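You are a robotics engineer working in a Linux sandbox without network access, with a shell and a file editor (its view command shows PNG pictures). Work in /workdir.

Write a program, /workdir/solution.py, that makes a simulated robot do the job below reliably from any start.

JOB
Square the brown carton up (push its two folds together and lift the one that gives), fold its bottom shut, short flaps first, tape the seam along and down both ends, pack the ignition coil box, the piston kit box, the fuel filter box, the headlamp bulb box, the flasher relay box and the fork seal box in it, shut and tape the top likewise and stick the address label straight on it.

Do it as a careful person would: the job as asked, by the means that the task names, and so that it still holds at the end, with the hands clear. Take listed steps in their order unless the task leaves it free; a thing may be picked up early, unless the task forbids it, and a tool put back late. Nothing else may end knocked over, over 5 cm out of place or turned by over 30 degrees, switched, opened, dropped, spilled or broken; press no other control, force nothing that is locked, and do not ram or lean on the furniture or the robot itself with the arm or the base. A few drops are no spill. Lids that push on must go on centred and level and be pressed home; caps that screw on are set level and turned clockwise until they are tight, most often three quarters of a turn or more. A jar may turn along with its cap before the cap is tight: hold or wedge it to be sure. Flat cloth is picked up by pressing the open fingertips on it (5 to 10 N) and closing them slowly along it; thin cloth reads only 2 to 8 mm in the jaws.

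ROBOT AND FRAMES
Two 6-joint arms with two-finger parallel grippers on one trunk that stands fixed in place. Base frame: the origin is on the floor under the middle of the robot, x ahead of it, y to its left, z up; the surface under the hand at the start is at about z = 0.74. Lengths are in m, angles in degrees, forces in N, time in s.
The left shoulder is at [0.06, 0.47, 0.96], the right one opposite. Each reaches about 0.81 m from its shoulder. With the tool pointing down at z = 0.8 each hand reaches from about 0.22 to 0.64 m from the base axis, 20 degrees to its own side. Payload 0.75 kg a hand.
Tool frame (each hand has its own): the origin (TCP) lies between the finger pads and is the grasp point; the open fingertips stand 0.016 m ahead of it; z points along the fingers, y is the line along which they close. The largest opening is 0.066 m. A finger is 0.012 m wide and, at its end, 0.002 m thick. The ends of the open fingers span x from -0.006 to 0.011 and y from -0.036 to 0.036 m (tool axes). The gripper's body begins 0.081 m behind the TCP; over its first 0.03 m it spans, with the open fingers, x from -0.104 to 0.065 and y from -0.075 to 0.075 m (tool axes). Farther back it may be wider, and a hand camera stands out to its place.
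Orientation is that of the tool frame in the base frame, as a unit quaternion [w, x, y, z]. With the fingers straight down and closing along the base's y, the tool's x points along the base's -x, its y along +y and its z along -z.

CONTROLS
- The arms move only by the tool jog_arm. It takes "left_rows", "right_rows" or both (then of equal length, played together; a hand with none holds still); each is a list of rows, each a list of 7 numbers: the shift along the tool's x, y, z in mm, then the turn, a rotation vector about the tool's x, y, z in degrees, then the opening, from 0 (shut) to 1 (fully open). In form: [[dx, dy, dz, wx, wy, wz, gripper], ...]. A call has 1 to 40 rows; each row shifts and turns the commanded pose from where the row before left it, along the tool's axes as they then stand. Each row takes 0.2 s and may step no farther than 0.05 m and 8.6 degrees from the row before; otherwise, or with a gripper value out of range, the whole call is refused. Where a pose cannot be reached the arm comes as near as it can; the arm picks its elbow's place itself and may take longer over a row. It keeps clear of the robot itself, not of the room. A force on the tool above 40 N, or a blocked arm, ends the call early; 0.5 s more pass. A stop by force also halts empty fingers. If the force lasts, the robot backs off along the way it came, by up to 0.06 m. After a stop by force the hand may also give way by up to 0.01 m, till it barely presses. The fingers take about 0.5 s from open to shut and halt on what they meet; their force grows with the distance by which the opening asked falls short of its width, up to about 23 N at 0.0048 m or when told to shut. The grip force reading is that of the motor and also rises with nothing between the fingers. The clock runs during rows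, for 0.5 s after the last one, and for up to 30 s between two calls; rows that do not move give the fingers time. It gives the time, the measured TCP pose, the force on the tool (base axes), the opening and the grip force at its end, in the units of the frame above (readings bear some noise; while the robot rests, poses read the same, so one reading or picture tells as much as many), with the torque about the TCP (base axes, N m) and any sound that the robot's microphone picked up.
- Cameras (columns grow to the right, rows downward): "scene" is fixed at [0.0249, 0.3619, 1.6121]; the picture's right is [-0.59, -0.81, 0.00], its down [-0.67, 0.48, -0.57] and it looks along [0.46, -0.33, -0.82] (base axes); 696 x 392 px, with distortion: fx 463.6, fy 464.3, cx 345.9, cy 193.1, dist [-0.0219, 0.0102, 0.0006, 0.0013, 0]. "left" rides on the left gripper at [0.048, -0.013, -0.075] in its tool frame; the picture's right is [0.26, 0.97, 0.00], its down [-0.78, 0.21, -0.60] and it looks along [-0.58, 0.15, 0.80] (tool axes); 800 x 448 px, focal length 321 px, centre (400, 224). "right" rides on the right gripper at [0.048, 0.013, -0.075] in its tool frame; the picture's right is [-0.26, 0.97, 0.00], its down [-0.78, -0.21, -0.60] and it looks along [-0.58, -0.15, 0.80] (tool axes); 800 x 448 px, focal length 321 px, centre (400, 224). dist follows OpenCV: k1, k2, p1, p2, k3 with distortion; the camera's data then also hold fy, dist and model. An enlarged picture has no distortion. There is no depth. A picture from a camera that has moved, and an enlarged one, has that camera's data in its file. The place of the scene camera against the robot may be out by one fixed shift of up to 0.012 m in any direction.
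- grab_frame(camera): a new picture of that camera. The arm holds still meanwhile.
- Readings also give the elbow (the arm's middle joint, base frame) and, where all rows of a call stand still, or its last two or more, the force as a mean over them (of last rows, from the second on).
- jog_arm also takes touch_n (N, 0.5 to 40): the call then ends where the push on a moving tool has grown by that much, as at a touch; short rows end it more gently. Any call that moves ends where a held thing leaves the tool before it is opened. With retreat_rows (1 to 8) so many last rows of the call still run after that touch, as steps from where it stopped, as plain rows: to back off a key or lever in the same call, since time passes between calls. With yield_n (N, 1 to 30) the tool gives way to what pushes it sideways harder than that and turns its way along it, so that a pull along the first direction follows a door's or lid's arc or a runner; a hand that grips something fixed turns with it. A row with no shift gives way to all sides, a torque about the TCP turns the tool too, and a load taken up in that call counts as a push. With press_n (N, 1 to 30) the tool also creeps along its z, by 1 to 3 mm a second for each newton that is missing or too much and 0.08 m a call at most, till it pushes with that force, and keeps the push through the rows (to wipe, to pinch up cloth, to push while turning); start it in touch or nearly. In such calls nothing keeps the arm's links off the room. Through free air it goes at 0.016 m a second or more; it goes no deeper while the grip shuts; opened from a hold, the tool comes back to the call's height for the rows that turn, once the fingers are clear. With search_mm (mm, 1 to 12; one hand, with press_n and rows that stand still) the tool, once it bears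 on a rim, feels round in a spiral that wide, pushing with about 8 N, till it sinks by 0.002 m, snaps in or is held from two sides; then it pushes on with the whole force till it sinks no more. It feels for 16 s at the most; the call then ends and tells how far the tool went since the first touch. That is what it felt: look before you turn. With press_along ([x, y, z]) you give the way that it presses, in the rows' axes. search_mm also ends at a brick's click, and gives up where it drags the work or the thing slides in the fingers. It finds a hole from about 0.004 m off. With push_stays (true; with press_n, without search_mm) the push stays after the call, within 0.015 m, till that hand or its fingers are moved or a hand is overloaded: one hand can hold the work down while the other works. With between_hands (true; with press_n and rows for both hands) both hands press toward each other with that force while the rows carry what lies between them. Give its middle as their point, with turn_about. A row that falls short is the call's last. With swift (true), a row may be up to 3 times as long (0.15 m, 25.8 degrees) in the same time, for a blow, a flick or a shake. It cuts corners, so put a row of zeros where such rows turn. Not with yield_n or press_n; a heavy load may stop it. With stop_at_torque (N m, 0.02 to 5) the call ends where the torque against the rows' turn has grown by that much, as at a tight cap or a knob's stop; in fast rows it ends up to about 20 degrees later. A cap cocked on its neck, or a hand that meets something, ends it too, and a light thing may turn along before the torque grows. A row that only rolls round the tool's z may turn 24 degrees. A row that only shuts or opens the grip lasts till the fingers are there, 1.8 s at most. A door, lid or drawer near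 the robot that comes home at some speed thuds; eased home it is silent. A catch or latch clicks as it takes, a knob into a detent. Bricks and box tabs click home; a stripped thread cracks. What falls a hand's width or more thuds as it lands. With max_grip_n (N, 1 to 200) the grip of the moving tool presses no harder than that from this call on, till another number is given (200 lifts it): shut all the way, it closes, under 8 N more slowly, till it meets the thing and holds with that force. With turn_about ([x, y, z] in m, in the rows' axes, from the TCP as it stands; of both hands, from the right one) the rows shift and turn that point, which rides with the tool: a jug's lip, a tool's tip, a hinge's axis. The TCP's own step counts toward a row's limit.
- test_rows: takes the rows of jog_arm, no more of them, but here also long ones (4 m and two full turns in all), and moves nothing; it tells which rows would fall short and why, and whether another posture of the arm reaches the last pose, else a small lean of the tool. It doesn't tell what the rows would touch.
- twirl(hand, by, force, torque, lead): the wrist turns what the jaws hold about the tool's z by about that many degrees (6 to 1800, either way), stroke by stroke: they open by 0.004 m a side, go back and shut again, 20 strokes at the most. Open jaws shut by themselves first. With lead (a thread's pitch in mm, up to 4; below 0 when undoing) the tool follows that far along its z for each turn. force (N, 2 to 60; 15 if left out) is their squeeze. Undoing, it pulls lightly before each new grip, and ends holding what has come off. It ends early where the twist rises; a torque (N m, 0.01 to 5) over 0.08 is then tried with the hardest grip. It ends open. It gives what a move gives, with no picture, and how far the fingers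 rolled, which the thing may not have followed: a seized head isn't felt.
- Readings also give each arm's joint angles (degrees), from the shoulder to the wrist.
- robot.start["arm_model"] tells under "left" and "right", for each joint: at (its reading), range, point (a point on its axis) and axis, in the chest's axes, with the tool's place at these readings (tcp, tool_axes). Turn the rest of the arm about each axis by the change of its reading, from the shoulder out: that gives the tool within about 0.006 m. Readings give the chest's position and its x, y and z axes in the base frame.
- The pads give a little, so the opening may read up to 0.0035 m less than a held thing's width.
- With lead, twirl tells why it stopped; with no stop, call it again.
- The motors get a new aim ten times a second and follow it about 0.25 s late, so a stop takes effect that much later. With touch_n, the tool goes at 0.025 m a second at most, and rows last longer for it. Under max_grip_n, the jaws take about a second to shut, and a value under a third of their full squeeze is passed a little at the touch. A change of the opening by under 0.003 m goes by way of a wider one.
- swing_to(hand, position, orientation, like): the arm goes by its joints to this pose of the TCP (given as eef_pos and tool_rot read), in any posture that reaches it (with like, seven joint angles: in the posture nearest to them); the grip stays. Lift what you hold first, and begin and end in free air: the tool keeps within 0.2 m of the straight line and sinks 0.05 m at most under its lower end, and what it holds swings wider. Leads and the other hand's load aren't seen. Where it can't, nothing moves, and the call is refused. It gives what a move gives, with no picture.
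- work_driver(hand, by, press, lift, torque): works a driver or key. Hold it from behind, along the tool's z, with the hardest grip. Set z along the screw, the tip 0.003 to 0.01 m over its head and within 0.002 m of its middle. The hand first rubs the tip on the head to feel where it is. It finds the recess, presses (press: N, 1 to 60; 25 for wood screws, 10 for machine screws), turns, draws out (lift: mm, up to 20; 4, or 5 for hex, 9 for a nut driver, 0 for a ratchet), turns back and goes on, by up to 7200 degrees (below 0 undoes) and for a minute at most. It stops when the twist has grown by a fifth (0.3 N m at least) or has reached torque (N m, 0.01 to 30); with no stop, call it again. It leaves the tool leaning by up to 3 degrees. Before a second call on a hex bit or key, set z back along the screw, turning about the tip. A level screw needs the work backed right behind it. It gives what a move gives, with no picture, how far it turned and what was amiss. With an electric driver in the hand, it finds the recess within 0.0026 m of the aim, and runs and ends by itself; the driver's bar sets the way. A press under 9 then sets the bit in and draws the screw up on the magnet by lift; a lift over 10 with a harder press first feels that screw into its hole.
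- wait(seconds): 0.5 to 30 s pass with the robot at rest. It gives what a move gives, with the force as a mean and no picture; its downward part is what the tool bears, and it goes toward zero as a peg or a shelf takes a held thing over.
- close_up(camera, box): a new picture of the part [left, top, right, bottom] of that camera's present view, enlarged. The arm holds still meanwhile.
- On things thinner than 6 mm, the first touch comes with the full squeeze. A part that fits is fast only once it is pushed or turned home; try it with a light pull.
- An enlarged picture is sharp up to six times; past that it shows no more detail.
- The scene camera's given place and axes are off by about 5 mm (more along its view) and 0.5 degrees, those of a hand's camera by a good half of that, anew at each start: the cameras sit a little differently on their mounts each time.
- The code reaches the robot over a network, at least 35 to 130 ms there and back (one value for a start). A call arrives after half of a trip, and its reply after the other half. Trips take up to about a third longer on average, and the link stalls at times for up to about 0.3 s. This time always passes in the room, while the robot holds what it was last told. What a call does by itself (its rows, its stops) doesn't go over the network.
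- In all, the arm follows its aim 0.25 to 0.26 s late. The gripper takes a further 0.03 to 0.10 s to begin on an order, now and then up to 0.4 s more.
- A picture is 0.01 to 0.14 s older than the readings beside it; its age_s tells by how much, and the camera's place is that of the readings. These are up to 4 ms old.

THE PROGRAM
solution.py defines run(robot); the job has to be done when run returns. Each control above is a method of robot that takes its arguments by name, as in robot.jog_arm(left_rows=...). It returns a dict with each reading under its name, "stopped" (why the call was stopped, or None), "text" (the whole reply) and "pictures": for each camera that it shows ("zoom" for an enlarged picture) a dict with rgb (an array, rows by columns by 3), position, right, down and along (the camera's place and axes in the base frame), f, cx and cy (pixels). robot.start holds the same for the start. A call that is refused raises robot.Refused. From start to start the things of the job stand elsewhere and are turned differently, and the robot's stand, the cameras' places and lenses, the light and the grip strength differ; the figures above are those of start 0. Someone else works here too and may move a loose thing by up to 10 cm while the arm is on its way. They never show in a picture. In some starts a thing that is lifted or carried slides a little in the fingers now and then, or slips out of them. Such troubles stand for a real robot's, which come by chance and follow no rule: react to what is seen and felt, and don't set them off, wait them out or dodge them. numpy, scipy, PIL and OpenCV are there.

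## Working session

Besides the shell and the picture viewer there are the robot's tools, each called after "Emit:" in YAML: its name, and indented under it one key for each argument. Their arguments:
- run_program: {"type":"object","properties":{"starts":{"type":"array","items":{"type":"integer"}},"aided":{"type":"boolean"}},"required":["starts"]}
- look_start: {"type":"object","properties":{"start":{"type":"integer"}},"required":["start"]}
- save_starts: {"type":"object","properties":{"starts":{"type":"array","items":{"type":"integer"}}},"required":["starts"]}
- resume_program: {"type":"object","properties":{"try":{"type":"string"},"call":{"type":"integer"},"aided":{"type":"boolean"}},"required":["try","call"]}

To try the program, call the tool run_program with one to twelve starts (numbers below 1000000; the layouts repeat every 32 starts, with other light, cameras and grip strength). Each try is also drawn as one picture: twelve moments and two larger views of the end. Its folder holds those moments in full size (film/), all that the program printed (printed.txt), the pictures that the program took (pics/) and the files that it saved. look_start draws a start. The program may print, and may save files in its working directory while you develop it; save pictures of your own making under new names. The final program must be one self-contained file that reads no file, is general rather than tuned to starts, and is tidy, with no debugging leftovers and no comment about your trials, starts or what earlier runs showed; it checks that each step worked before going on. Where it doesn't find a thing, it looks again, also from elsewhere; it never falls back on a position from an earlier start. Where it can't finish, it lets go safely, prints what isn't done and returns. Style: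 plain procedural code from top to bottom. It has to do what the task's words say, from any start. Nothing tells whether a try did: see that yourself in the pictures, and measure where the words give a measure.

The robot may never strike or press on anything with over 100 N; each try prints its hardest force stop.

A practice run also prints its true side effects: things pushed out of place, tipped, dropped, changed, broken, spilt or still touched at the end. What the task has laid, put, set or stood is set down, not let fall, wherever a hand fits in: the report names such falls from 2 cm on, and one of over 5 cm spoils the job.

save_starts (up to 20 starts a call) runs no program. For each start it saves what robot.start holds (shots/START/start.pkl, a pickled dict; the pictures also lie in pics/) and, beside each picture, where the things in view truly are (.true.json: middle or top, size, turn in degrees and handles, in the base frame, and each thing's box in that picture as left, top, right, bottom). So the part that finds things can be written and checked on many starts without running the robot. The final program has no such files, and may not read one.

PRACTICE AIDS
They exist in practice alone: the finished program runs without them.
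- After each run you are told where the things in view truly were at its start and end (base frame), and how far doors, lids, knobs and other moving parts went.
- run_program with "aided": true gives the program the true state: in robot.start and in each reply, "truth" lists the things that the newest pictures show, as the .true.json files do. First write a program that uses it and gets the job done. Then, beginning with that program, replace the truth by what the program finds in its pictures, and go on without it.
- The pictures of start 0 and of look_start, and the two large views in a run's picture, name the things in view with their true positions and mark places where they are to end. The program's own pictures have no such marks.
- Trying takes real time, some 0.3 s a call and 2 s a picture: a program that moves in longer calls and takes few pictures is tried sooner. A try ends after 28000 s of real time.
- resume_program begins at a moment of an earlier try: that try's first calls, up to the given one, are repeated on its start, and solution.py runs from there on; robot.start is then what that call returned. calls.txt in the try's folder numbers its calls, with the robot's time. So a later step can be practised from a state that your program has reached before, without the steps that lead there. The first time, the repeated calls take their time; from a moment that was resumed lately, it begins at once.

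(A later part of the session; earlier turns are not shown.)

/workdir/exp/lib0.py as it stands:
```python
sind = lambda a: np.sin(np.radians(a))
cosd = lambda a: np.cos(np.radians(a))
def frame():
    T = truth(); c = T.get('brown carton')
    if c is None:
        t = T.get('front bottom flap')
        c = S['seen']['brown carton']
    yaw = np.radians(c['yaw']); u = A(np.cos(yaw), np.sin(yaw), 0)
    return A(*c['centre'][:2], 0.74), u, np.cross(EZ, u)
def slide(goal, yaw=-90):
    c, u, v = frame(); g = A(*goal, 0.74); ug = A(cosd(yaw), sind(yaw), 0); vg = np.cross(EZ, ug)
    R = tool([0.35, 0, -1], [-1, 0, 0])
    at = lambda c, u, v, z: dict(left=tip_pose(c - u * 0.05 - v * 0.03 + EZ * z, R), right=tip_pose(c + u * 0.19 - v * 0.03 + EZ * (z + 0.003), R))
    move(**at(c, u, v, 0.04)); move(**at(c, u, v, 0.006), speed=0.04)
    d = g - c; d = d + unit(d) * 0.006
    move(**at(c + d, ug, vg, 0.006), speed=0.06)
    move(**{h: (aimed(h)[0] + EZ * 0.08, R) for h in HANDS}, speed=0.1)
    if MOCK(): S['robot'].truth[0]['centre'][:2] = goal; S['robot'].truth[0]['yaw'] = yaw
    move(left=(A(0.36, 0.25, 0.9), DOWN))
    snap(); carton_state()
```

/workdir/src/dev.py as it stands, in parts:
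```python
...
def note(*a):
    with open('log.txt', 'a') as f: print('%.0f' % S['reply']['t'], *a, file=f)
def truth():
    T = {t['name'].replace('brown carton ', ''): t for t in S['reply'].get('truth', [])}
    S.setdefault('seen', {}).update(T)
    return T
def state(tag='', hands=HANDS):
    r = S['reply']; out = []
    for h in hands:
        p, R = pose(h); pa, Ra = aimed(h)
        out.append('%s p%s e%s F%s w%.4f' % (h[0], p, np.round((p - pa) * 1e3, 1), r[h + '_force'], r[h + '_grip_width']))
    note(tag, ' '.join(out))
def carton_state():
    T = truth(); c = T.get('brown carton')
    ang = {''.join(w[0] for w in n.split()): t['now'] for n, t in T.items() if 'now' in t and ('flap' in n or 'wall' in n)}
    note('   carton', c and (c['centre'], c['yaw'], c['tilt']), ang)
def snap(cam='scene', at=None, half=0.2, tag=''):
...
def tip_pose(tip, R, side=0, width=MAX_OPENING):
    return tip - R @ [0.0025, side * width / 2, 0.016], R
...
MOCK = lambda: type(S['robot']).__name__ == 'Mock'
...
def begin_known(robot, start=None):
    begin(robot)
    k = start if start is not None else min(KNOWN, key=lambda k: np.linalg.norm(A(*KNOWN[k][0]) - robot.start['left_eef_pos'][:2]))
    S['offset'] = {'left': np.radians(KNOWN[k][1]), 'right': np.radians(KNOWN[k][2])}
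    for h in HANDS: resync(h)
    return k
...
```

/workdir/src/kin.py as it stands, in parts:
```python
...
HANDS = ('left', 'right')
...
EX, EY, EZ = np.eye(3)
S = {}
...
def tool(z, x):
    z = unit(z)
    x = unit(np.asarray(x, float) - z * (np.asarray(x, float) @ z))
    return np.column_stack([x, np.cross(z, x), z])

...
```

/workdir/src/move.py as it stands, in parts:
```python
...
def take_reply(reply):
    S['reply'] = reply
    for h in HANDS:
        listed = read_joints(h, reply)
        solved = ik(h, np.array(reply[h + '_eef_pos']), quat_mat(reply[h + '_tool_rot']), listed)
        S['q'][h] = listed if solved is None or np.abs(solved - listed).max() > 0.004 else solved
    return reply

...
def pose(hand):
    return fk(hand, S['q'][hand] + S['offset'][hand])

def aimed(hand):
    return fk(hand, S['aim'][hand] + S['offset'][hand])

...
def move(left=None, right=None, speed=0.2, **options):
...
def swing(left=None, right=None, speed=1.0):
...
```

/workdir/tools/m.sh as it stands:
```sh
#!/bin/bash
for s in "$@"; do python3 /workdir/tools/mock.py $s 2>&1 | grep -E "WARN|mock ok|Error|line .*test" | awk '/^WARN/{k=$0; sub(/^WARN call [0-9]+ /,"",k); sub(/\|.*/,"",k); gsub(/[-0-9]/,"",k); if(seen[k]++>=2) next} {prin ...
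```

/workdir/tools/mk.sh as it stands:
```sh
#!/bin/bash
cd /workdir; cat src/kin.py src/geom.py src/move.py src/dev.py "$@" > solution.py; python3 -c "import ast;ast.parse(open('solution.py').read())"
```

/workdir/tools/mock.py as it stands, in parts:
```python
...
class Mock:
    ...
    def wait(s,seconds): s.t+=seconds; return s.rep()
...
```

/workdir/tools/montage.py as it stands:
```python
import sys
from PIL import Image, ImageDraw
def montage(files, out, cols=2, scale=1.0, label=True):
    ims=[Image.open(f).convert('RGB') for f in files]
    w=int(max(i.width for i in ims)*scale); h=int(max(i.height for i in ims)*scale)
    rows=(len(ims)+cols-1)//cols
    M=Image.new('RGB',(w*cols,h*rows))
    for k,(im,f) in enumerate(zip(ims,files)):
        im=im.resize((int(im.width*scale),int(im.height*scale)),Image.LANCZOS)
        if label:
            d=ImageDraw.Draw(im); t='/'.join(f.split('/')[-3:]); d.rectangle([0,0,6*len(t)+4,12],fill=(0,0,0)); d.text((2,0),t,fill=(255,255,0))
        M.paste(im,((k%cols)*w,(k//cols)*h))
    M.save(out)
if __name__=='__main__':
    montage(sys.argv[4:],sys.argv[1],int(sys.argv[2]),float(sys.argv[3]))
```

```bash
cd /workdir && for r in 028_start1 028_start3; do cut -c1-200 runs/$r/log.txt; echo; done; python3 tools/montage.py view/a.png 3 0.7 runs/028_start1/s0[2-9]*.jpg runs/028_start3/s0[2-9]*.jpg
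```

```text
10    carton ([0.49, 0.061, 0.742], -89.0, 0) {'bw': 178.0, 'bbf': 0.0, 'btf': 0.0, 'fbf': 0.1, 'lbf': 0.0}
17 low l p[0.346 0.043 0.761] e[ 0.6 -0.4  0.1] F[-0.6, -0.7, 0.3] w0.0001 r p[ 0.389 -0.184  0.867] e[-0.   0.3 -0.6] F[4.4, 3.2, -0.7] w0.0658
19 in l p[0.36  0.042 0.761] e[ 0.  -2.1  1. ] F[-2.2, 5.1, 1.9] w0.0001 r p[ 0.389 -0.184  0.867] e[-0.2  0.2 -0.6] F[2.8, 1.0, -0.6] w0.0658
20 pressed l p[0.361 0.04  0.755] e[ 4.3 -6.3 11.5] F[0.6, -1.2, 13.2] w0.0001 r p[ 0.388 -0.184  0.867] e[-0.3  0.1 -0.5] F[3.3, 2.0, -0.9] w0.0658
20    carton ([0.497, 0.059, 0.742], -90.0, 0) {'fbf': -0.1, 'lbf': 0.4, 'bbf': 0.0, 'lw': 2.0, 'bw': 178.0, 'ftf': 0.0}
23 low l p[0.361 0.04  0.755] e[ 4.3 -6.5 11.4] F[-0.2, -0.8, 13.7] w0.0001 r p[ 0.392 -0.185  0.769] e[ 0.9 -0.5  0.2] F[0.9, 0.4, 1.2] w0.0658
25 push l p[0.36  0.04  0.755] e[ 4.2 -6.4 11.4] F[-0.3, -0.2, 14.2] w0.0001 r p[ 0.394 -0.175  0.768] e[  2.8 -12.3  -1.2] F[-8.7, -11.6, 10.0] w0.0658
25    carton ([0.497, 0.059, 0.742], -90.0, 0) {'fbf': -0.1, 'lbf': 0.4, 'bbf': 0.0, 'bw': 178.0, 'lw': 2.0, 'btf': 0.0}
26 lift 5 l p[0.36  0.04  0.755] e[ 4.2 -6.4 11.4] F[0.6, -0.3, 15.4] w0.0001 r p[ 0.397 -0.171  0.771] e[  5.6 -15.1  -4.6] F[-0.8, -6.6, -3.4] w0.0658
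26    carton ([0.498, 0.064, 0.742], -89.0, 0) {'fbf': -0.1, 'lbf': 0.4, 'bbf': -0.1, 'bw': 177.0, 'lw': 3.0, 'btf': 0.0}
27 lift 10 l p[0.358 0.041 0.752] e[ 1.7 -6.1  8.5] F[-0.3, -0.6, 14.8] w0.0001 r p[ 0.389 -0.155  0.785] e[-2.1 -0.7 -2.5] F[-1.4, -1.8, -3.8] w0.0658
27    carton ([0.508, 0.073, 0.745], -93.0, 2) {'fbf': -0.2, 'bbf': -0.1, 'lbf': 0.4, 'bw': 176.4, 'lw': 3.6, 'btf': 0.0}
28 lift 20 l p[0.358 0.041 0.752] e[ 1.7 -6.   8.6] F[0.5, -0.5, 13.0] w0.0001 r p[ 0.391 -0.151  0.808] e[-0.1 -2.9 -2.6] F[-1.7, -1.8, -4.0] w0.0658
28    carton ([0.51, 0.075, 0.752], -93.0, 5) {'fbf': -0.2, 'bbf': -0.1, 'lbf': 0.4, 'bw': 176.4, 'lw': 3.6, 'btf': 0.0}
28    carton ([0.51, 0.075, 0.752], -93.0, 5) {'fbf': -0.2, 'bbf': -0.1, 'lbf': 0.4, 'bw': 176.4, 'lw': 3.6, 'btf': 0.0}
30 lift 30 l p[0.358 0.041 0.752] e[ 1.7 -6.   8.6] F[0.2, -1.0, 11.7] w0.0001 r p[ 0.391 -0.141  0.831] e[-0.3 -2.1 -1.8] F[-1.3, -2.2, -3.1] w0.0658
30    carton ([0.516, 0.08, 0.759], -95.0, 9) {'fbf': -0.2, 'bbf': -0.1, 'lbf': 0.4, 'bw': 176.4, 'lw': 3.6, 'btf': 0.0}
32 lift 45 l p[0.358 0.041 0.752] e[ 1.7 -6.   8.6] F[-0.1, -1.1, 12.3] w0.0001 r p[ 0.392 -0.123  0.86 ] e[ 1.3 -4.8 -2. ] F[-0.9, -2.2, -2.6] w0.0658
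32    carton ([0.526, 0.088, 0.767], -97.0, 13) {'bbf': -0.1, 'fbf': -0.2, 'lbf': 0.4, 'bw': 176.4, 'lw': 3.6, 'btf': 0.0}
33 lift 60 l p[0.358 0.041 0.752] e[ 1.7 -6.   8.6] F[-0.1, -1.5, 12.3] w0.0001 r p[ 0.393 -0.097  0.882] e[ 2.2 -5.5 -2. ] F[-4.9, -6.4, 1.1] w0.0658
33    carton ([0.528, 0.109, 0.774], -97.0, 17) {'bbf': -0.1, 'fbf': -0.2, 'bw': 176.4, 'lbf': 0.5, 'lw': 3.6, 'btf': 0.0}
33    carton ([0.528, 0.109, 0.774], -97.0, 17) {'rbf': 0.6, 'bbf': -0.1, 'fbf': -0.2, 'bw': 176.4, 'lbf': 0.5, 'lw': 3.6, 'btf': 0.0}
36 lift 75 l p[0.358 0.041 0.752] e[ 1.7 -6.   8.6] F[0.7, -1.2, 11.4] w0.0001 r p[ 0.395 -0.065  0.898] e[ 4.4 -7.3 -0.8] F[-4.8, -7.5, 0.1] w0.0658
36    carton ([0.529, 0.125, 0.783], -97.0, 22) {'rbf': 0.6, 'bbf': -0.1, 'fbf': -0.3, 'bw': 176.4, 'lbf': 0.7, 'lw': 3.6, 'btf': 0.0}
37 lift 90 l p[0.358 0.041 0.752] e[ 1.6 -6.1  8.6] F[0.2, -0.9, 11.5] w0.0001 r p[ 0.393 -0.022  0.905] e[ 1.8 -3.  -0.5] F[-3.6, -5.2, 0.2] w0.0658
37    carton ([0.531, 0.138, 0.795], -98.0, 29) {'rbf': 0.6, 'bbf': -0.1, 'bw': 176.5, 'fbf': -0.9, 'lbf': 1.3, 'btf': 0.0, 'lw': 3.5}
39 lift 103 l p[0.358 0.041 0.752] e[ 1.7 -6.1  8.5] F[1.3, -1.0, 12.0] w0.0001 r p[0.395 0.01  0.905] e[ 4.4 -4.1  2.2] F[-5.8, -10.0, 1.7] w0.0658
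39    carton ([0.532, 0.144, 0.803], -97.0, 34) {'rbf': 0.6, 'bbf': -0.1, 'bw': 176.5, 'fbf': -0.9, 'lbf': 1.2, 'btf': 0.0, 'lw': 3.5}
41 lift 115 l p[0.358 0.041 0.752] e[ 1.7 -6.   8.5] F[0.5, -0.3, 12.0] w0.0001 r p[0.4   0.035 0.898] e[ 8.8 -7.9  3.2] F[-6.9, -11.8, 3.1] w0.0658
41    carton ([0.538, 0.172, 0.801], -98.0, 33) {'rbf': 0.6, 'bbf': -0.1, 'bw': 176.5, 'fbf': -0.9, 'lbf': 1.2, 'btf': 0.0, 'lw': 3.5}
41    carton ([0.538, 0.172, 0.801], -98.0, 33) {'rbf': 0.6, 'bbf': -0.1, 'bw': 176.5, 'fbf': -0.9, 'lbf': 1.2, 'btf': 0.0, 'lw': 3.5}
46 release l p[0.358 0.041 0.752] e[ 1.6 -6.1  8.6] F[0.3, -1.6, 12.2] w0.0001 r p[ 0.392 -0.077  0.954] e[ 1.4 -0.8 -0.2] F[0.7, 0.5, -2.4] w0.0658
46    carton ([0.535, 0.155, 0.742], -97.0, 0) {'bbf': 0.2, 'fbf': 0.2, 'bw': 178.0, 'lbf': 0.2, 'lw': 2.0, 'btf': 0.3, 'ftf': 0.3}
48    carton ([0.535, 0.155, 0.742], -97.0, 0) {'bbf': 0.2, 'fbf': 0.2, 'bw': 178.0, 'lbf': 0.2, 'lw': 2.0, 'btf': 0.3}

10    carton ([0.492, 0.062, 0.742], -91.0, 0) {'bw': 178.0, 'rbf': 0.1, 'bbf': 0.0, 'btf': 0.0, 'lbf': 0.0}
19 low l p[0.348 0.049 0.762] e[ 0.4 -1.   0. ] F[0.9, -0.5, -2.8] w0.0001 r p[ 0.382 -0.18   0.867] e[ 0.  -0.6  0.1] F[2.7, 1.9, -2.5] w0.0659
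20 in l p[0.362 0.047 0.761] e[-1.4 -2.5  0.2] F[-2.4, 3.3, 0.7] w0.0001 r p[ 0.382 -0.18   0.868] e[-0.1 -0.8  0.4] F[2.6, 1.9, -0.2] w0.0659
22 pressed l p[0.364 0.047 0.757] e[ 4.9 -4.9 12.4] F[-1.2, 1.6, 15.1] w0.0001 r p[ 0.382 -0.18   0.868] e[-0.1 -0.8  0.5] F[2.2, 2.2, -0.3] w0.0659
22    carton ([0.496, 0.061, 0.742], -92.0, 0) {'fbf': -0.1, 'lbf': 0.0, 'bbf': 0.0, 'lw': 2.0, 'bw': 178.0, 'ftf': 0.0}
25 low l p[0.364 0.047 0.757] e[ 5.  -4.9 12.3] F[-0.4, 1.0, 15.5] w0.0001 r p[ 0.38  -0.178  0.769] e[-1.7  0.1 -0.1] F[-3.0, -4.1, 7.9] w0.0659
26 push l p[0.364 0.047 0.757] e[ 5.1 -4.9 12.3] F[-1.1, 1.2, 15.0] w0.0001 r p[ 0.383 -0.165  0.769] e[ 0.7 -8.6 -0.4] F[-8.7, -10.3, 10.6] w0.0659
26    carton ([0.496, 0.061, 0.742], -92.0, 0) {'fbf': -0.1, 'lbf': 0.0, 'bbf': 0.0, 'bw': 178.0, 'lw': 2.0, 'btf': 0.0}
27 lift 5 l p[0.364 0.048 0.757] e[ 5.4 -4.8 12.3] F[0.1, 1.7, 16.4] w0.0001 r p[ 0.384 -0.165  0.771] e[ 2.  -8.6 -4.4] F[-1.0, -4.1, -4.3] w0.0659
27    carton ([0.496, 0.062, 0.742], -92.0, 0) {'fbf': -0.1, 'lbf': 0.0, 'bbf': -0.0, 'bw': 177.1, 'lw': 2.9, 'btf': 0.0}
28 lift 10 l p[0.364 0.048 0.757] e[ 5.3 -4.6 12.2] F[-0.1, 2.3, 15.2] w0.0001 r p[ 0.385 -0.164  0.781] e[ 2.5 -9.6 -6.5] F[-2.1, -4.8, -3.7] w0.0659
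28    carton ([0.497, 0.062, 0.742], -92.0, 0) {'fbf': -0.1, 'lbf': 0.0, 'bbf': -0.1, 'bw': 173.4, 'lw': 6.6, 'btf': 0.0}
30 lift 20 l p[0.365 0.048 0.757] e[ 5.6 -4.5 12.2] F[-0.5, 2.3, 16.1] w0.0001 r p[ 0.386 -0.159  0.804] e[  3.2 -10.9  -6.7] F[-3.6, -6.8, -4.0] w0.0659
30    carton ([0.497, 0.062, 0.742], -91.0, 0) {'fbf': -0.1, 'lbf': 0.0, 'bbf': -0.9, 'bw': 164.7, 'lw': 15.3, 'btf': 0.0}
30    carton ([0.497, 0.062, 0.742], -91.0, 0) {'fbf': -0.1, 'rbf': 1.9, 'lbf': 0.0, 'bbf': -0.9, 'bw': 164.6, 'lw': 15.4}
31 lift 30 l p[0.365 0.048 0.757] e[ 6.4 -3.9 12.2] F[0.1, 2.6, 15.9] w0.0001 r p[ 0.389 -0.149  0.828] e[  6.4 -10.8  -4.2] F[-2.1, -6.7, -3.0] w0.0659
31    carton ([0.497, 0.064, 0.742], -91.0, 0) {'fbf': -0.1, 'rbf': 2.8, 'lbf': 0.0, 'bbf': -1.3, 'bw': 154.5, 'lw': 25.5}
33 lift 45 l p[0.365 0.048 0.757] e[ 6.3 -4.  12.2] F[-0.5, 2.2, 16.8] w0.0001 r p[ 0.389 -0.123  0.859] e[ 5.3 -5.9 -3. ] F[0.9, -1.8, -4.7] w0.0659
33    carton ([0.497, 0.064, 0.742], -91.0, 0) {'fbf': -0.1, 'rbf': 4.2, 'bbf': -1.4, 'lbf': 0.0, 'bw': 138.5, 'lw': 41.5, 'btf': 0.0}
35 lift 60 l p[0.368 0.049 0.759] e[ 8.9 -3.4 14.4] F[-0.5, 3.5, 19.3] w0.0001 r p[ 0.397 -0.108  0.873] e[ 12.3 -19.7 -11.4] F[-2.9, -12.6, -4.9] w0.0659
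35    carton ([0.5, 0.067, 0.743], -90.0, 1) {'fbf': -0.1, 'rbf': 4.9, 'bbf': -1.3, 'lbf': 0.0, 'bw': 132.7, 'lw': 47.3, 'btf': 0.0}
35    carton ([0.5, 0.067, 0.743], -90.0, 1) {'fbf': -0.1, 'rbf': 4.9, 'bbf': -1.3, 'lbf': 0.0, 'rw': 47.3, 'bw': 132.7, 'lw': 47.3}
37 lift 75 l p[0.369 0.051 0.757] e[ 9.8 -1.8 12.4] F[1.3, 2.4, 15.1] w0.0001 r p[ 0.39  -0.059  0.897] e[ 4.3 -5.1 -2. ] F[-3.6, -5.7, -1.3] w0.0659
37    carton ([0.501, 0.07, 0.742], -89.0, 0) {'fbf': -0.2, 'bbf': -1.3, 'rbf': 6.9, 'lbf': 0.0, 'bw': 110.9, 'rw': 69.1, 'lw': 69.1}
39 lift 90 l p[0.369 0.051 0.757] e[ 9.8 -1.8 12.4] F[1.1, 1.9, 15.4] w0.0001 r p[ 0.39  -0.019  0.903] e[ 2.3 -3.5 -1.8] F[-4.4, -7.0, -0.8] w0.0659
39    carton ([0.501, 0.07, 0.742], -89.0, 0) {'fbf': -0.1, 'bbf': -1.3, 'rbf': 7.0, 'bw': 93.4, 'rw': 86.6, 'lbf': 0.0, 'lw': 86.6}
41 lift 103 l p[0.369 0.05  0.757] e[ 9.8 -1.9 12.4] F[1.3, 1.6, 15.3] w0.0001 r p[0.39  0.015 0.9  ] e[ 1.5 -2.6 -2.3] F[-4.8, -6.8, -1.2] w0.0659
41    carton ([0.501, 0.07, 0.742], -89.0, 0) {'fbf': -0.1, 'bbf': -1.3, 'rbf': 6.9, 'bw': 78.4, 'rw': 101.6, 'lbf': 0.0, 'lw': 101.7}
43 lift 115 l p[0.369 0.05  0.757] e[ 9.8 -1.9 12.4] F[0.5, 2.9, 15.9] w0.0001 r p[0.393 0.044 0.894] e[ 3.9 -2.7 -0.7] F[-3.4, -7.6, -0.4] w0.0659
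43    carton ([0.501, 0.07, 0.743], -89.0, 0) {'fbf': -0.7, 'bbf': -1.3, 'rbf': 6.8, 'bw': 65.3, 'rw': 114.7, 'lbf': 0.0, 'lw': 114.7}
43    carton ([0.501, 0.07, 0.743], -89.0, 0) {'fbf': -0.7, 'bbf': -1.3, 'rbf': 6.8, 'bw': 65.3, 'rw': 114.7, 'lbf': 0.0, 'lw': 114.7}
48 release l p[0.369 0.05  0.757] e[ 9.8 -2.  12.4] F[0.9, 2.2, 15.3] w0.0001 r p[ 0.387 -0.073  0.954] e[ 1.7  0.5 -1. ] F[0.0, 0.8, -2.7] w0.0659
48    carton ([0.501, 0.07, 0.742], -89.0, 0) {'fbf': -0.1, 'bbf': 1.1, 'lbf': 0.0, 'rbf': 1.3, 'bw': 127.2, 'lw': 52.8, 'rw': 52.8}
49    carton ([0.494, 0.072, 0.742], -89.0, 0) {'fbf': -0.2, 'bbf': 0.5, 'lbf': 0.0, 'bw': 127.8, 'rbf': 1.3, 'lw': 52.2, 'rw': 52.2}
```

```bash
cd /workdir && cat > exp/e17.py <<'E'
def arc(P, u, v, vr, lean=22):
    RR = tool(-u * sind(lean) - EZ * cosd(lean), -v); side = int(np.sign(RR[:, 1] @ u))
    return lambda a, z: tip_pose(P(a, vr, z), RR, side)
def folds(lean, vr=-0.108, top=72):
    c, u, v = frame()
    P = lambda a, b, z: c + u * a + v * b + EZ * z
    RP = tool(u * sind(lean) - EZ * cosd(lean), -u)
    H = lambda a, z: (P(a, -0.095, z) - RP @ [0.006, 0, 0.016], RP, 0.6)
    F = arc(P, u, v, vr)
    swing(left=H(-0.125, 0.1)[:2], right=F(0.268, 0.1))
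    move(left=H(-0.125, 0.03), right=F(0.268, 0.03), speed=0.1); move(left=H(-0.125, 0.0), right=F(0.268, 0.002), speed=0.04); state('low')
    move(left=H(-0.113, -0.002), right=F(0.256 - 0.006, 0.002), speed=0.02); state('push'); snap(); carton_state()
    for a, extra in ((5, 0.004), (10, 0.004), (10, 0.012), (10, 0.02), (10, 0.03), (20, 0.02), (30, 0.015), (45, 0.015), (60, 0.015), (top, 0.012)):
        if not move(right=F(0.11 + 0.148 * cosd(a) - extra, 0.002 + 0.148 * sind(a - 2) - 0.008 * sind(a)), speed=0.03): break
        state('lift %d %.3f' % (a, extra)); carton_state()
    snap(at=P(0, 0, 0.05), half=0.2); carton_state()
    p, R = aimed('right'); move(right=[(p + u * 0.1 - EZ * 0.04, R), (p + u * 0.12 + EZ * 0.06, R)], speed=0.04); state('release'); snap(at=P(0, 0, 0.05), half=0.2); carton_state()
    p, R = aimed('left'); move(left=(p - R[:, 2] * 0.1, R), speed=0.1); take_reply(S['robot'].wait(seconds=10)); snap(); carton_state()
def overbend():
    snap(); c, u, v = frame()
    P = lambda a, b, z: c + u * a + v * b + EZ * z
    RP = tool(v * sind(40) - EZ * cosd(40), -u); low = -np.sign(RP[2, 1])
    H = lambda a, b, z: (P(a, b, z) - RP @ [0.0, 0.002 * low, 0.016], RP, 0)
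    move(left=[H(-0.02, -0.14, 0.03), H(-0.02, -0.112, 0.012)], speed=0.05); move(left=H(-0.02, -0.114, -0.006), speed=0.02)
    move(left=H(0.05, -0.114, -0.006), right=(aimed('right')[0] + u * 0.07, aimed('right')[1]), speed=0.04); snap(); carton_state(); c, u, v = frame()
    F = arc(P, u, v, -0.04)
    W = lambda a: F(0.11 + 0.13 * cosd(a) + 0.0035 * sind(a), 0.0035 + 0.13 * sind(a) - 0.0035 * cosd(a))
    move(right=[F(0.24, 0.2), W(40)], speed=0.1)
    for top in (130, 145, 158):
        move(right=[W(a) for a in np.linspace(50, top, 10)], speed=0.06); state('at %d' % top); snap(at=P(0, 0, 0.05), half=0.2); carton_state()
        move(right=[W(a) for a in np.linspace(top, 50, 10)], speed=0.08); state('back'); snap(); carton_state()
        take_reply(S['robot'].wait(seconds=10)); snap(); carton_state()
    p, R = aimed('left'); move(left=(p - R[:, 2] * 0.03 + EZ * 0.03, R), speed=0.05); snap(at=P(0, 0, 0.05), half=0.2); carton_state()
def run(robot):
    if robot.start['t'] > 1:
        begin_known(robot, 3); return overbend()
    k = begin_known(robot)
    {1: lambda: folds(30), 5: lambda: folds(35), 3: lambda: (slide([0.485, 0.06]), overbend())}[k]()
E
tools/mk.sh exp/lib0.py exp/e17.py && tools/m.sh 1 5 3; tail -3 runs/028_start3/calls.txt | cut -c1-150
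```

```text
mock ok, t=40
mock ok, t=40
WARN call 6 {'left body': -1} | overbend move(left=[H(-0.02, -0.14, 0.03), H(-0.02, -0.112, 0.012)], speed=0.05
    raise ValueError('%s hand cannot reach %s %s %s' % (hand, np.round(p, 3), np.round(R.T, 2).tolist(), q if q is None else np.degrees(q).round()))
ValueError: right hand cannot reach [0.448 0.063 0.866] [[-1.0, -0.0, -0.0], [-0.0, 0.93, 0.37], [-0.0, 0.37, -0.93]] None
39 47.7 s close_up
40 49.4 s jog_arm
41 49.5 s close_up
```

```bash
cd /workdir && sed -i 's/speed=0.04); snap(); carton_state(); c, u, v = frame()/speed=0.04)\n    if MOCK(): S["robot"].truth[0]["centre"][1] -= 0.055\n    snap(); carton_state(); c, u, v = frame()/; s/F = arc(P, u, v, -0.04)/F = arc(P, u, v, -0.04, 30)/' exp/e17.py && tools/mk.sh exp/lib0.py exp/e17.py && tools/m.sh 3
```

```text
WARN call 6 {'left body': -1} | overbend move(left=[H(-0.02, -0.14, 0.03), H(-0.02, -0.112, 0.012)], speed=0.05
mock ok, t=85
```

Emit:
run_program:
  starts: [1]
  aided: true

```text
start 1: the program ran to its end; ended at 42 s after 23 calls; force stops 0; side effects: none; picture: runs/029_start1/film.png
truly, at the start (base frame, m): brown carton middle [0.46, 0.05, 0.742], turned -90.0 degrees; ignition coil box middle [0.557, 0.342, 0.764], turned -96.0 degrees; brown carton inside top [0.415, 0.05, 0.818], turned -90.0 degrees; piston kit box middle [0.374, 0.379, 0.765], turned -94.0 degrees; fuel filter box middle [0.464, 0.364, 0.762], turned -101.0 degrees; headlamp bulb box middle [0.45, 0.255, 0.763], turned -95.0 degrees; flasher relay box middle [0.543, 0.232, 0.763], turned -102.0 degrees; fork seal box middle [0.36, 0.274, 0.756], turned -100.0 degrees; address label middle [0.538, -0.474, 0.815], turned -98.0 degrees; order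 tray middle [0.457, 0.309, 0.746], turned -98.0 degrees; brown carton back bottom flap middle [0.371, -0.1, 0.751], turned to 0.0 degrees (shut 90.0, open 0.0); new pad pin middle [0.537, 0.508, 0.766], turned 35.0 degrees; brown carton front bottom flap middle [0.371, 0.05, 0.742], turned to 0.0 degrees (shut 90.0, open 0.0); brown carton left bottom flap middle [0.375, 0.085, 0.748], turned to 0.0 degrees (shut 90.0, open 0.0); brown carton left wall middle [0.46, 0.085, 0.748], turned to 2.0 degrees (shut 90.0, open 0.0); brown carton back wall middle [0.46, -0.1, 0.751], turned to 178.0 degrees (shut 90.0, open 0.0)
truly, at the end (base frame, m): brown carton middle [0.462, 0.055, 0.742], turned -90.0 degrees; ignition coil box middle [0.557, 0.342, 0.764], turned -96.0 degrees; brown carton inside top [0.417, 0.055, 0.818], turned -90.0 degrees; piston kit box middle [0.374, 0.379, 0.765], turned -94.0 degrees; fuel filter box middle [0.464, 0.364, 0.762], turned -101.0 degrees; headlamp bulb box middle [0.45, 0.255, 0.763], turned -95.0 degrees; flasher relay box middle [0.543, 0.232, 0.763], turned -102.0 degrees; fork seal box middle [0.36, 0.274, 0.756], turned -100.0 degrees; address label middle [0.538, -0.474, 0.815], turned -98.0 degrees; brown carton left bottom flap middle [0.377, 0.09, 0.748], turned to 0.0 degrees (shut 90.0, open 0.0); order tray middle [0.457, 0.309, 0.746], turned -98.0 degrees; brown carton left wall middle [0.462, 0.09, 0.748], turned to 2.0 degrees (shut 90.0, open 0.0); brown carton front bottom flap middle [0.373, 0.055, 0.742], turned to 0.0 degrees (shut 90.0, open 0.0); brown carton back bottom flap middle [0.373, -0.095, 0.751], turned to 0.0 degrees (shut 90.0, open 0.0); brown carton left top flap middle [0.547, 0.09,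 0.748], turned to 0.0 degrees (shut 90.0, open 0.0); brown carton back wall middle [0.462, -0.095, 0.751], turned to 178.0 degrees (shut 90.0, open 0.0)
truly, parts that move: brown carton back bottom flap turns from 90 (shut) to 0 (open) degrees: 0 at the start, 0 to 0 on the way, 0 at the end; brown carton front bottom flap turns from 90 (shut) to 0 (open) degrees: 0 at the start, 0 to 0 on the way, 0 at the end; brown carton left bottom flap turns from 90 (shut) to 0 (open) degrees: 0 at the start, 0 to 0 on the way, 0 at the end; brown carton left wall turns from 90 (shut) to 0 (open) degrees: 2 at the start, 2 to 2 on the way, 2 at the end; brown carton back wall turns from 90 (shut) to 0 (open) degrees: 178 at the start, 178 to 178 on the way, 178 at the end; brown carton left top flap turns from 90 (shut) to 0 (open) degrees: 0 at the start, 0 to 0 on the way, 0 at the end; brown carton front top flap turns from 90 (shut) to 0 (open) degrees: 0 at the start, 0 to 0 on the way, 0 at the end
```

Emit:
resume_program:
  try: "028_start3"
  call: 41
  aided: true

```text
start 3: the program ran to its end; ended at 125 s after 31 calls; force stops 0; side effects: none; picture: runs/030_start3/film.png
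truly, at the start (base frame, m): brown carton middle [0.426, 0.034, 0.742], turned -91.0 degrees; ignition coil box middle [0.537, 0.35, 0.764], turned -94.0 degrees; brown carton inside top [0.382, 0.035, 0.818], turned -91.0 degrees; piston kit box middle [0.353, 0.382, 0.765], turned -92.0 degrees; fuel filter box middle [0.444, 0.37, 0.762], turned -99.0 degrees; headlamp bulb box middle [0.433, 0.26, 0.763], turned -93.0 degrees; flasher relay box middle [0.526, 0.241, 0.763], turned -100.0 degrees; fork seal box middle [0.342, 0.276, 0.756], turned -98.0 degrees; address label middle [0.415, -0.481, 0.815], turned -84.0 degrees; brown carton back bottom flap middle [0.334, -0.113, 0.751], turned to 0.0 degrees (shut 90.0, open 0.0); brown carton right bottom flap middle [0.337, -0.149, 0.744], turned to -0.0 degrees (shut 90.0, open 0.0); brown carton front bottom flap middle [0.338, 0.036, 0.742], turned to 0.0 degrees (shut 90.0, open 0.0); brown carton left bottom flap middle [0.342, 0.071, 0.748], turned to 0.0 degrees (shut 90.0, open 0.0); brown carton back wall middle [0.423, -0.116, 0.751], turned to 178.0 degrees (shut 90.0, open 0.0); order tray middle [0.438, 0.315, 0.746], turned -96.0 degrees; new pad pin middle [0.537, 0.508, 0.766], turned 35.0 degrees
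truly, at the end (base frame, m): brown carton middle [0.536, 0.16, 0.751], turned -90.0 degrees; ignition coil box middle [0.539, 0.367, 0.764], turned -90.0 degrees; brown carton inside top [0.491, 0.153, 0.828], turned -90.0 degrees; piston kit box middle [0.352, 0.382, 0.765], turned -92.0 degrees; fuel filter box middle [0.443, 0.372, 0.762], turned -98.0 degrees; headlamp bulb box middle [0.441, 0.301, 0.763], turned -90.0 degrees; flasher relay box middle [0.537, 0.295, 0.763], turned -90.0 degrees; fork seal box middle [0.342, 0.277, 0.756], turned -98.0 degrees; address label middle [0.415, -0.481, 0.815], turned -84.0 degrees; brown carton back bottom flap middle [0.447, 0.02, 0.808], turned to 1.5 degrees (shut 90.0, open 0.0); brown carton right bottom flap middle [0.451, -0.021, 0.768], turned to -0.6 degrees (shut 90.0, open 0.0); brown carton front bottom flap middle [0.447, 0.16, 0.752], turned to 0.5 degrees (shut 90.0, open 0.0); brown carton right wall middle [0.536, -0.021, 0.769], turned to 26.0 degrees (shut 90.0, open 0.0); brown carton back wall middle [0.536, 0.019, 0.809], turned to 154.0 degrees (shut 90.0, open 0.0); red tape gun middle [0.424, -0.328, 0.769], turned 0.0 degrees; brown carton left bottom flap middle [0.451, 0.2, 0.791], turned to 0.6 degrees (shut 90.0, open 0.0)
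truly, parts that move: brown carton back bottom flap turns from 90 (shut) to 0 (open) degrees: 0 at the start, -1.4 to 1.5 on the way, 1.5 at the end; brown carton right bottom flap turns from 90 (shut) to 0 (open) degrees: -0 at the start, -1.5 to 7 on the way, -0.6 at the end; brown carton front bottom flap turns from 90 (shut) to 0 (open) degrees: 0 at the start, -0.7 to 0.8 on the way, 0.5 at the end; brown carton left bottom flap turns from 90 (shut) to 0 (open) degrees: 0 at the start, 0 to 1.5 on the way, 0.6 at the end; brown carton back wall turns from 90 (shut) to 0 (open) degrees: 178 at the start, 65.3 to 178 on the way, 154 at the end; brown carton left wall turns from 90 (shut) to 0 (open) degrees: 2 at the start, 2 to 114.7 on the way, 18.8 at the end; brown carton left top flap turns from 90 (shut) to 0 (open) degrees: 0 at the start, 0 to 1.4 on the way, 1.4 at the end; brown carton back top flap turns from 90 (shut) to 0 (open) degrees: 0 at the start, 0 to 0 on the way, 0 at the end
```

```bash
cd /workdir && ls runs | tail -2; for r in $(ls runs | tail -2); do cut -c1-170 runs/$r/log.txt; echo; done
```

```text
029_start1
030_start3
9 low l p[0.365 0.177 0.759] e[ 0.  -0.7  2. ] F[-5.9, 5.1, 8.7] w0.0404 r p[ 0.355 -0.195  0.768] e[ 0.1 -1.5 -0.8] F[0.0, 0.8, 2.0] w0.0660
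10 push l p[0.37  0.174 0.759] e[4.7 8.6 3.8] F[-12.2, 15.8, 19.6] w0.0384 r p[ 0.354 -0.176  0.768] e[-0.2 -0.9 -0.7] F[-2.9, -2.2, 1.8] w0.0660
10    carton ([0.464, 0.056, 0.742], -91.0, 0) {'bbf': 0.0, 'lbf': 0.0, 'fbf': 0.0, 'lw': 2.0, 'bw': 178.0}
11 lift 5 0.004 l p[0.37  0.174 0.759] e[4.8 8.4 3.8] F[-11.9, 14.6, 18.2] w0.0384 r p[ 0.354 -0.179  0.774] e[-0.2 -0.1 -2.1] F[2.6, 1.8, -3.2] w0.0660
11    carton ([0.464, 0.056, 0.742], -91.0, 0) {'lbf': 0.0, 'bbf': -0.0, 'fbf': 0.0, 'lw': 2.0, 'bw': 178.0}
12 lift 10 0.004 l p[0.37  0.174 0.759] e[5.  8.1 3.8] F[-10.9, 14.1, 18.4] w0.0388 r p[ 0.354 -0.177  0.788] e[-0.8  0.3 -0.2] F[-0.5, 0.4, -3.1] w0.0660
12    carton ([0.463, 0.056, 0.742], -91.0, 0) {'lbf': 0.0, 'bbf': -0.0, 'fbf': 0.0, 'lw': 2.0, 'bw': 178.0}
13 lift 10 0.012 l p[0.37  0.174 0.759] e[5.2 8.1 3.7] F[-11.6, 14.6, 17.4] w0.0388 r p[ 0.354 -0.169  0.788] e[-0.9  0.5 -0.2] F[-3.0, -3.2, 0.7] w0.0660
13    carton ([0.463, 0.056, 0.742], -91.0, 0) {'bbf': -0.0, 'lbf': 0.0, 'fbf': 0.0, 'lw': 2.0, 'bw': 178.0}
14 lift 10 0.020 l p[0.37  0.174 0.759] e[5.3 7.8 3.7] F[-10.7, 13.1, 18.2] w0.0389 r p[ 0.354 -0.161  0.788] e[-0.5  0.3 -0.3] F[-2.8, -2.5, 0.9] w0.0660
14    carton ([0.463, 0.056, 0.742], -91.0, 0) {'bbf': -0.0, 'lbf': 0.0, 'fbf': 0.0, 'lw': 2.0, 'bw': 178.0}
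15 lift 10 0.030 l p[0.37  0.173 0.759] e[5.4 7.6 3.7] F[-9.0, 13.4, 16.8] w0.0389 r p[ 0.353 -0.151  0.788] e[-1.2 -0.1 -0.8] F[-3.7, -2.1, 0.8] w0.0660
15    carton ([0.463, 0.056, 0.742], -91.0, 0) {'bbf': -0.0, 'lbf': 0.0, 'fbf': 0.0, 'bw': 178.0, 'lw': 2.0, 'ltf': 0.0}
17 lift 20 0.020 l p[0.37  0.173 0.759] e[5.3 7.1 3.8] F[-8.8, 13.1, 16.1] w0.0393 r p[ 0.355 -0.155  0.813] e[ 0.2 -0.2  0.3] F[1.9, 1.5, -2.7] w0.0660
17    carton ([0.463, 0.055, 0.742], -91.0, 0) {'lbf': 0.0, 'bbf': -0.0, 'fbf': 0.0, 'lw': 2.0, 'bw': 178.0, 'ltf': 0.0}
18 lift 30 0.015 l p[0.371 0.173 0.759] e[5.6 6.7 3.7] F[-8.9, 11.2, 14.8] w0.0393 r p[ 0.355 -0.149  0.835] e[ 0.2 -0.6  0.6] F[0.3, -0.5, -3.1] w0.0660
18    carton ([0.463, 0.055, 0.742], -91.0, 0) {'lbf': 0.0, 'bbf': -0.0, 'fbf': 0.0, 'lw': 2.0, 'bw': 178.0, 'ltf': 0.0}
20 lift 45 0.015 l p[0.371 0.172 0.759] e[5.8 6.4 3.7] F[-8.3, 11.0, 14.6] w0.0391 r p[ 0.354 -0.125  0.864] e[-0.2 -0.4 -0.9] F[-0.7, 0.1, -2.9] w0.0660
20    carton ([0.462, 0.055, 0.742], -90.0, 0) {'lbf': 0.0, 'bbf': -0.0, 'fbf': 0.0, 'lw': 2.0, 'bw': 178.0, 'ltf': 0.0}
22 lift 60 0.015 l p[0.371 0.172 0.759] e[6.1 6.3 3.7] F[-8.4, 11.4, 14.0] w0.0393 r p[ 0.354 -0.094  0.887] e[-0.8  0.6 -0.8] F[-3.2, -3.1, -0.1] w0.0660
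22    carton ([0.462, 0.055, 0.742], -90.0, 0) {'lbf': 0.0, 'fbf': 0.0, 'lw': 2.0, 'bbf': 0.0, 'bw': 178.0, 'ltf': 0.0}
24 lift 72 0.012 l p[0.372 0.172 0.759] e[6.5 5.9 4. ] F[-7.3, 10.9, 13.8] w0.0392 r p[ 0.355 -0.069  0.9  ] e[ 0.8 -0.3 -0.8] F[-3.0, -3.4, 0.2] w0.0660
24    carton ([0.462, 0.055, 0.742], -90.0, 0) {'lbf': 0.0, 'fbf': 0.0, 'lw': 2.0, 'bbf': 0.0, 'bw': 178.0, 'ltf': 0.0}
24    carton ([0.462, 0.055, 0.742], -90.0, 0) {'lbf': 0.0, 'fbf': 0.0, 'lw': 2.0, 'bbf': 0.0, 'bw': 178.0, 'ltf': 0.0}
30 release l p[0.371 0.172 0.758] e[6.5 5.8 3.4] F[-7.2, 10.4, 13.6] w0.0393 r p[ 0.354 -0.19   0.961] e[-0.4 -0.5  0.3] F[0.3, 0.8, -2.7] w0.0660
30    carton ([0.462, 0.055, 0.742], -90.0, 0) {'lbf': 0.0, 'fbf': 0.0, 'lw': 2.0, 'ltf': 0.0, 'ftf': 0.0, 'bbf': 0.0}
42    carton ([0.462, 0.055, 0.742], -90.0, 0) {'lbf': 0.0, 'lw': 2.0, 'fbf': 0.0, 'bbf': 0.0, 'ltf': 0.0, 'bw': 178.0}

57    carton ([0.514, 0.017, 0.742], -88.0, 0) {'fbf': -0.1, 'lbf': 0.0, 'bbf': 1.4, 'lw': 43.7, 'rbf': 1.0, 'bw': 136.3, 'ftf': 0.3}
64 stopped stopped in row 14 (right hand): the arm was blocked (hand on something outside); the commanded pose is now the measured one
65 at 130 l p[0.381 0.021 0.754] e[9.3 1.4 6.6] F[0.5, 3.5, 8.6] w0.0000 r p[ 0.533 -0.134  0.892] e[ 0.3 -0.5 -0.5] F[-4.6, -2.4, -0.6] w0.0661
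65    carton ([0.519, 0.062, 0.748], -74.0, 3) {'fbf': 0.8, 'lbf': 1.5, 'bw': 132.6, 'bbf': 1.5, 'rbf': -1.5, 'btf': 0.0, 'lw': 47.4, 'ftf': 0.4}
72 back l p[0.381 0.021 0.754] e[9.3 1.3 6.5] F[-0.1, 5.5, 9.2] w0.0000 r p[ 0.483 -0.161  0.87 ] e[-0.1 -1.1 -0.7] F[4.5, 3.0, -1.5] w0.0661
72    carton ([0.529, 0.137, 0.75], -88.0, 4) {'rbf': -1.5, 'bbf': 1.5, 'fbf': 0.8, 'bw': 138.6, 'lbf': 1.5, 'lw': 41.4}
82    carton ([0.529, 0.137, 0.75], -88.0, 4) {'rbf': -1.5, 'bbf': 1.5, 'fbf': 0.8, 'bw': 138.6, 'lbf': 1.5, 'lw': 41.4}
86 at 145 l p[0.381 0.021 0.754] e[9.3 1.3 6.5] F[0.1, 3.7, 8.9] w0.0000 r p[0.477 0.027 0.85 ] e[ 0.9 -3.4 -1.5] F[-5.6, -6.7, 1.6] w0.0661
86    carton ([0.535, 0.155, 0.751], -90.0, 5) {'bbf': 1.5, 'bw': 150.9, 'rbf': -1.2, 'fbf': 0.6, 'btf': 0.0, 'lbf': 1.0, 'lw': 29.1}
91 back l p[0.381 0.021 0.754] e[9.3 1.3 6.5] F[0.5, 4.2, 9.6] w0.0000 r p[ 0.481 -0.162  0.87 ] e[-1.4 -2.  -0.7] F[5.2, 2.6, -1.6] w0.0661
91    carton ([0.535, 0.154, 0.751], -90.0, 5) {'rbf': -1.2, 'bbf': 1.5, 'fbf': 0.6, 'bw': 150.0, 'lbf': 0.9, 'lw': 30.0}
102    carton ([0.535, 0.154, 0.751], -90.0, 5) {'rbf': -1.2, 'bbf': 1.5, 'fbf': 0.6, 'bw': 150.0, 'lbf': 0.9, 'lw': 30.0}
108 at 158 l p[0.381 0.021 0.754] e[9.3 1.3 6.5] F[-0.4, 2.8, 9.5] w0.0000 r p[0.477 0.044 0.826] e[ 1.5 -1.8  0.2] F[-3.5, -3.6, 0.9] w0.0661
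108    carton ([0.536, 0.16, 0.751], -90.0, 5) {'bbf': 1.5, 'bw': 161.2, 'rbf': -0.6, 'fbf': 0.5, 'btf': 0.0, 'lbf': 0.6, 'lw': 18.8}
112 back l p[0.381 0.021 0.754] e[9.3 1.3 6.5] F[-0.4, 5.2, 9.2] w0.0000 r p[ 0.483 -0.16   0.87 ] e[ 0.5 -0.3 -1.4] F[3.6, 2.5, -2.4] w0.0661
112    carton ([0.536, 0.16, 0.751], -90.0, 5) {'rbf': -0.6, 'bbf': 1.5, 'fbf': 0.5, 'bw': 154.0, 'lbf': 0.6, 'btf': 0.0}
123    carton ([0.536, 0.16, 0.751], -90.0, 5) {'rbf': -0.6, 'bbf': 1.5, 'fbf': 0.5, 'bw': 154.0, 'lbf': 0.6, 'btf': 0.0}
125    carton ([0.536, 0.16, 0.751], -90.0, 5) {'bbf': 1.5, 'rbf': -0.6, 'fbf': 0.5, 'bw': 154.0, 'lbf': 0.6, 'btf': 0.0}
```

```bash
cd /workdir && cat > exp/e17.py <<'E'
def arc(P, u, v, vr, lean=22):
    RR = tool(-u * sind(lean) - EZ * cosd(lean), -v); side = int(np.sign(RR[:, 1] @ u))
    return lambda a, z: tip_pose(P(a, vr, z), RR, side)
def cs():
    T = truth(); c = T.get('brown carton'); w = [180 - t['now'] if 'back' in n else t['now'] for n, t in T.items() if 'wall' in n and 'now' in t]
    return 'c%s th%s' % (c and (c['centre'], c['yaw'], c['tilt']), w[:1])
def st(tag, hands=HANDS):
    r = S['reply']
    note(tag, ' '.join('%s e%s F%s' % (h[0], np.round((pose(h)[0] - aimed(h)[0]) * 1e3).astype(int), np.round(r[h + '_force']).astype(int)) for h in hands), cs())
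def folds(lean, vr=-0.108, top=78):
    c, u, v = frame()
    P = lambda a, b, z: c + u * a + v * b + EZ * z
    RP = tool(u * sind(lean) - EZ * cosd(lean), -v); low = -np.sign(RP[2, 1])
    H = lambda a, z: (P(a, vr, z) - RP @ [0.0, 0.002 * low, 0.016], RP, 0)
    F = arc(P, u, v, vr)
    swing(left=H(-0.118, 0.1)[:2], right=F(0.268, 0.1))
    move(left=H(-0.118, 0.03), right=F(0.268, 0.03), speed=0.1); move(left=H(-0.118, 0.002), right=F(0.268, 0.002), speed=0.04); st('low')
    move(left=H(-0.110, 0.002), right=F(0.256 - 0.010, 0.002), speed=0.02); snap(); st('push')
    for a, extra in ((5, 0.010), (12, 0.010), (12, 0.02), (12, 0.03), (12, 0.04), (20, 0.025), (30, 0.015), (45, 0.015), (60, 0.015), (top, 0.012)):
        if not move(right=F(0.11 + 0.148 * cosd(a) - extra, 0.002 + 0.148 * sind(a - 2) - 0.008 * sind(a)), speed=0.03): break
        st('lift %d %.3f' % (a, extra))
    snap(at=P(0, 0, 0.05), half=0.2)
    p, R = aimed('right'); move(right=[(p + u * 0.1 - EZ * 0.04, R), (p + u * 0.12 + EZ * 0.06, R)], speed=0.04); snap(at=P(0, 0, 0.05), half=0.2); st('release')
    p, R = aimed('left'); move(left=(p - R[:, 2] * 0.1, R), speed=0.1); take_reply(S['robot'].wait(seconds=10)); snap(); st('later')
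def overbend():
    snap(); c, u, v = frame(); shift = [0]
    P = lambda a, b, z: c + u * (a + shift[0]) + v * b + EZ * z
    RP = tool(v * sind(48) - EZ * cosd(48), u); low = -np.sign(RP[2, 1])
    H = lambda a, b, z: (P(a, b, z) - RP @ [0.0, 0.002 * low, 0.016], RP, 0)
    p, R = aimed('left'); move(left=(p - v * 0.02 + EZ * 0.08, R)); swing(left=H(-0.01, -0.17, 0.1)[:2])
    move(left=[H(-0.01, -0.14, 0.03), H(-0.01, -0.115, 0.012)], speed=0.05); move(left=H(-0.012, -0.118, -0.008), speed=0.02); snap(); st('held')
    F = arc(P, u, v, -0.07, 25)
    W = lambda a: F(0.11 + 0.13 * cosd(a) + 0.0035 * sind(a), 0.0035 + 0.13 * sind(a) - 0.0035 * cosd(a))
    move(right=[F(0.24, 0.2), F(0.24, 0.1), W(45)], speed=0.1)
    move(right=[W(a) for a in np.linspace(50, 90, 5)], speed=0.06); snap(); st('90')
    shift[0] = 0.13
    move(left=H(-0.012, -0.118, -0.008), right=W(90), speed=0.05); snap(); st('shifted')
    if not MOCK(): c, u, v = frame(); shift[0] = 0
    for top in (135, 150, 163):
        move(right=[W(a) for a in np.linspace(90, top, 8)], speed=0.06); snap(at=P(0, 0, 0.05), half=0.2); st('at %d' % top)
        move(right=[W(a) for a in np.linspace(top, 62, 10)], speed=0.08); snap(); st('back')
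        take_reply(S['robot'].wait(seconds=10)); snap(); st('later')
    p, R = aimed('left'); move(left=(p - v * 0.03 + EZ * 0.03, R), speed=0.05); snap(at=P(0, 0, 0.05), half=0.2); st('end')
def run(robot):
    if robot.start['t'] > 1:
        begin_known(robot, 3); return overbend()
    k = begin_known(robot)
    {1: lambda: folds(30), 5: lambda: folds(35), 3: lambda: (slide([0.494, 0.072]), overbend())}[k]()
E
tools/mk.sh exp/lib0.py exp/e17.py && tools/m.sh 1 3
```

```text
mock ok, t=39
WARN call 7 {'left q5': -6} | overbend p, R = aimed('left'); move(left=(p - v * 0.02 + EZ * 0.08, R)); swing(
WARN call 8 {'left body': -4} | overbend move(left=[H(-0.01, -0.14, 0.03), H(-0.01, -0.115, 0.012)], speed=0.05
WARN call 19 {'left body': -11} | overbend p, R = aimed('left'); move(left=(p - v * 0.03 + EZ * 0.03, R), speed=0
mock ok, t=87
```

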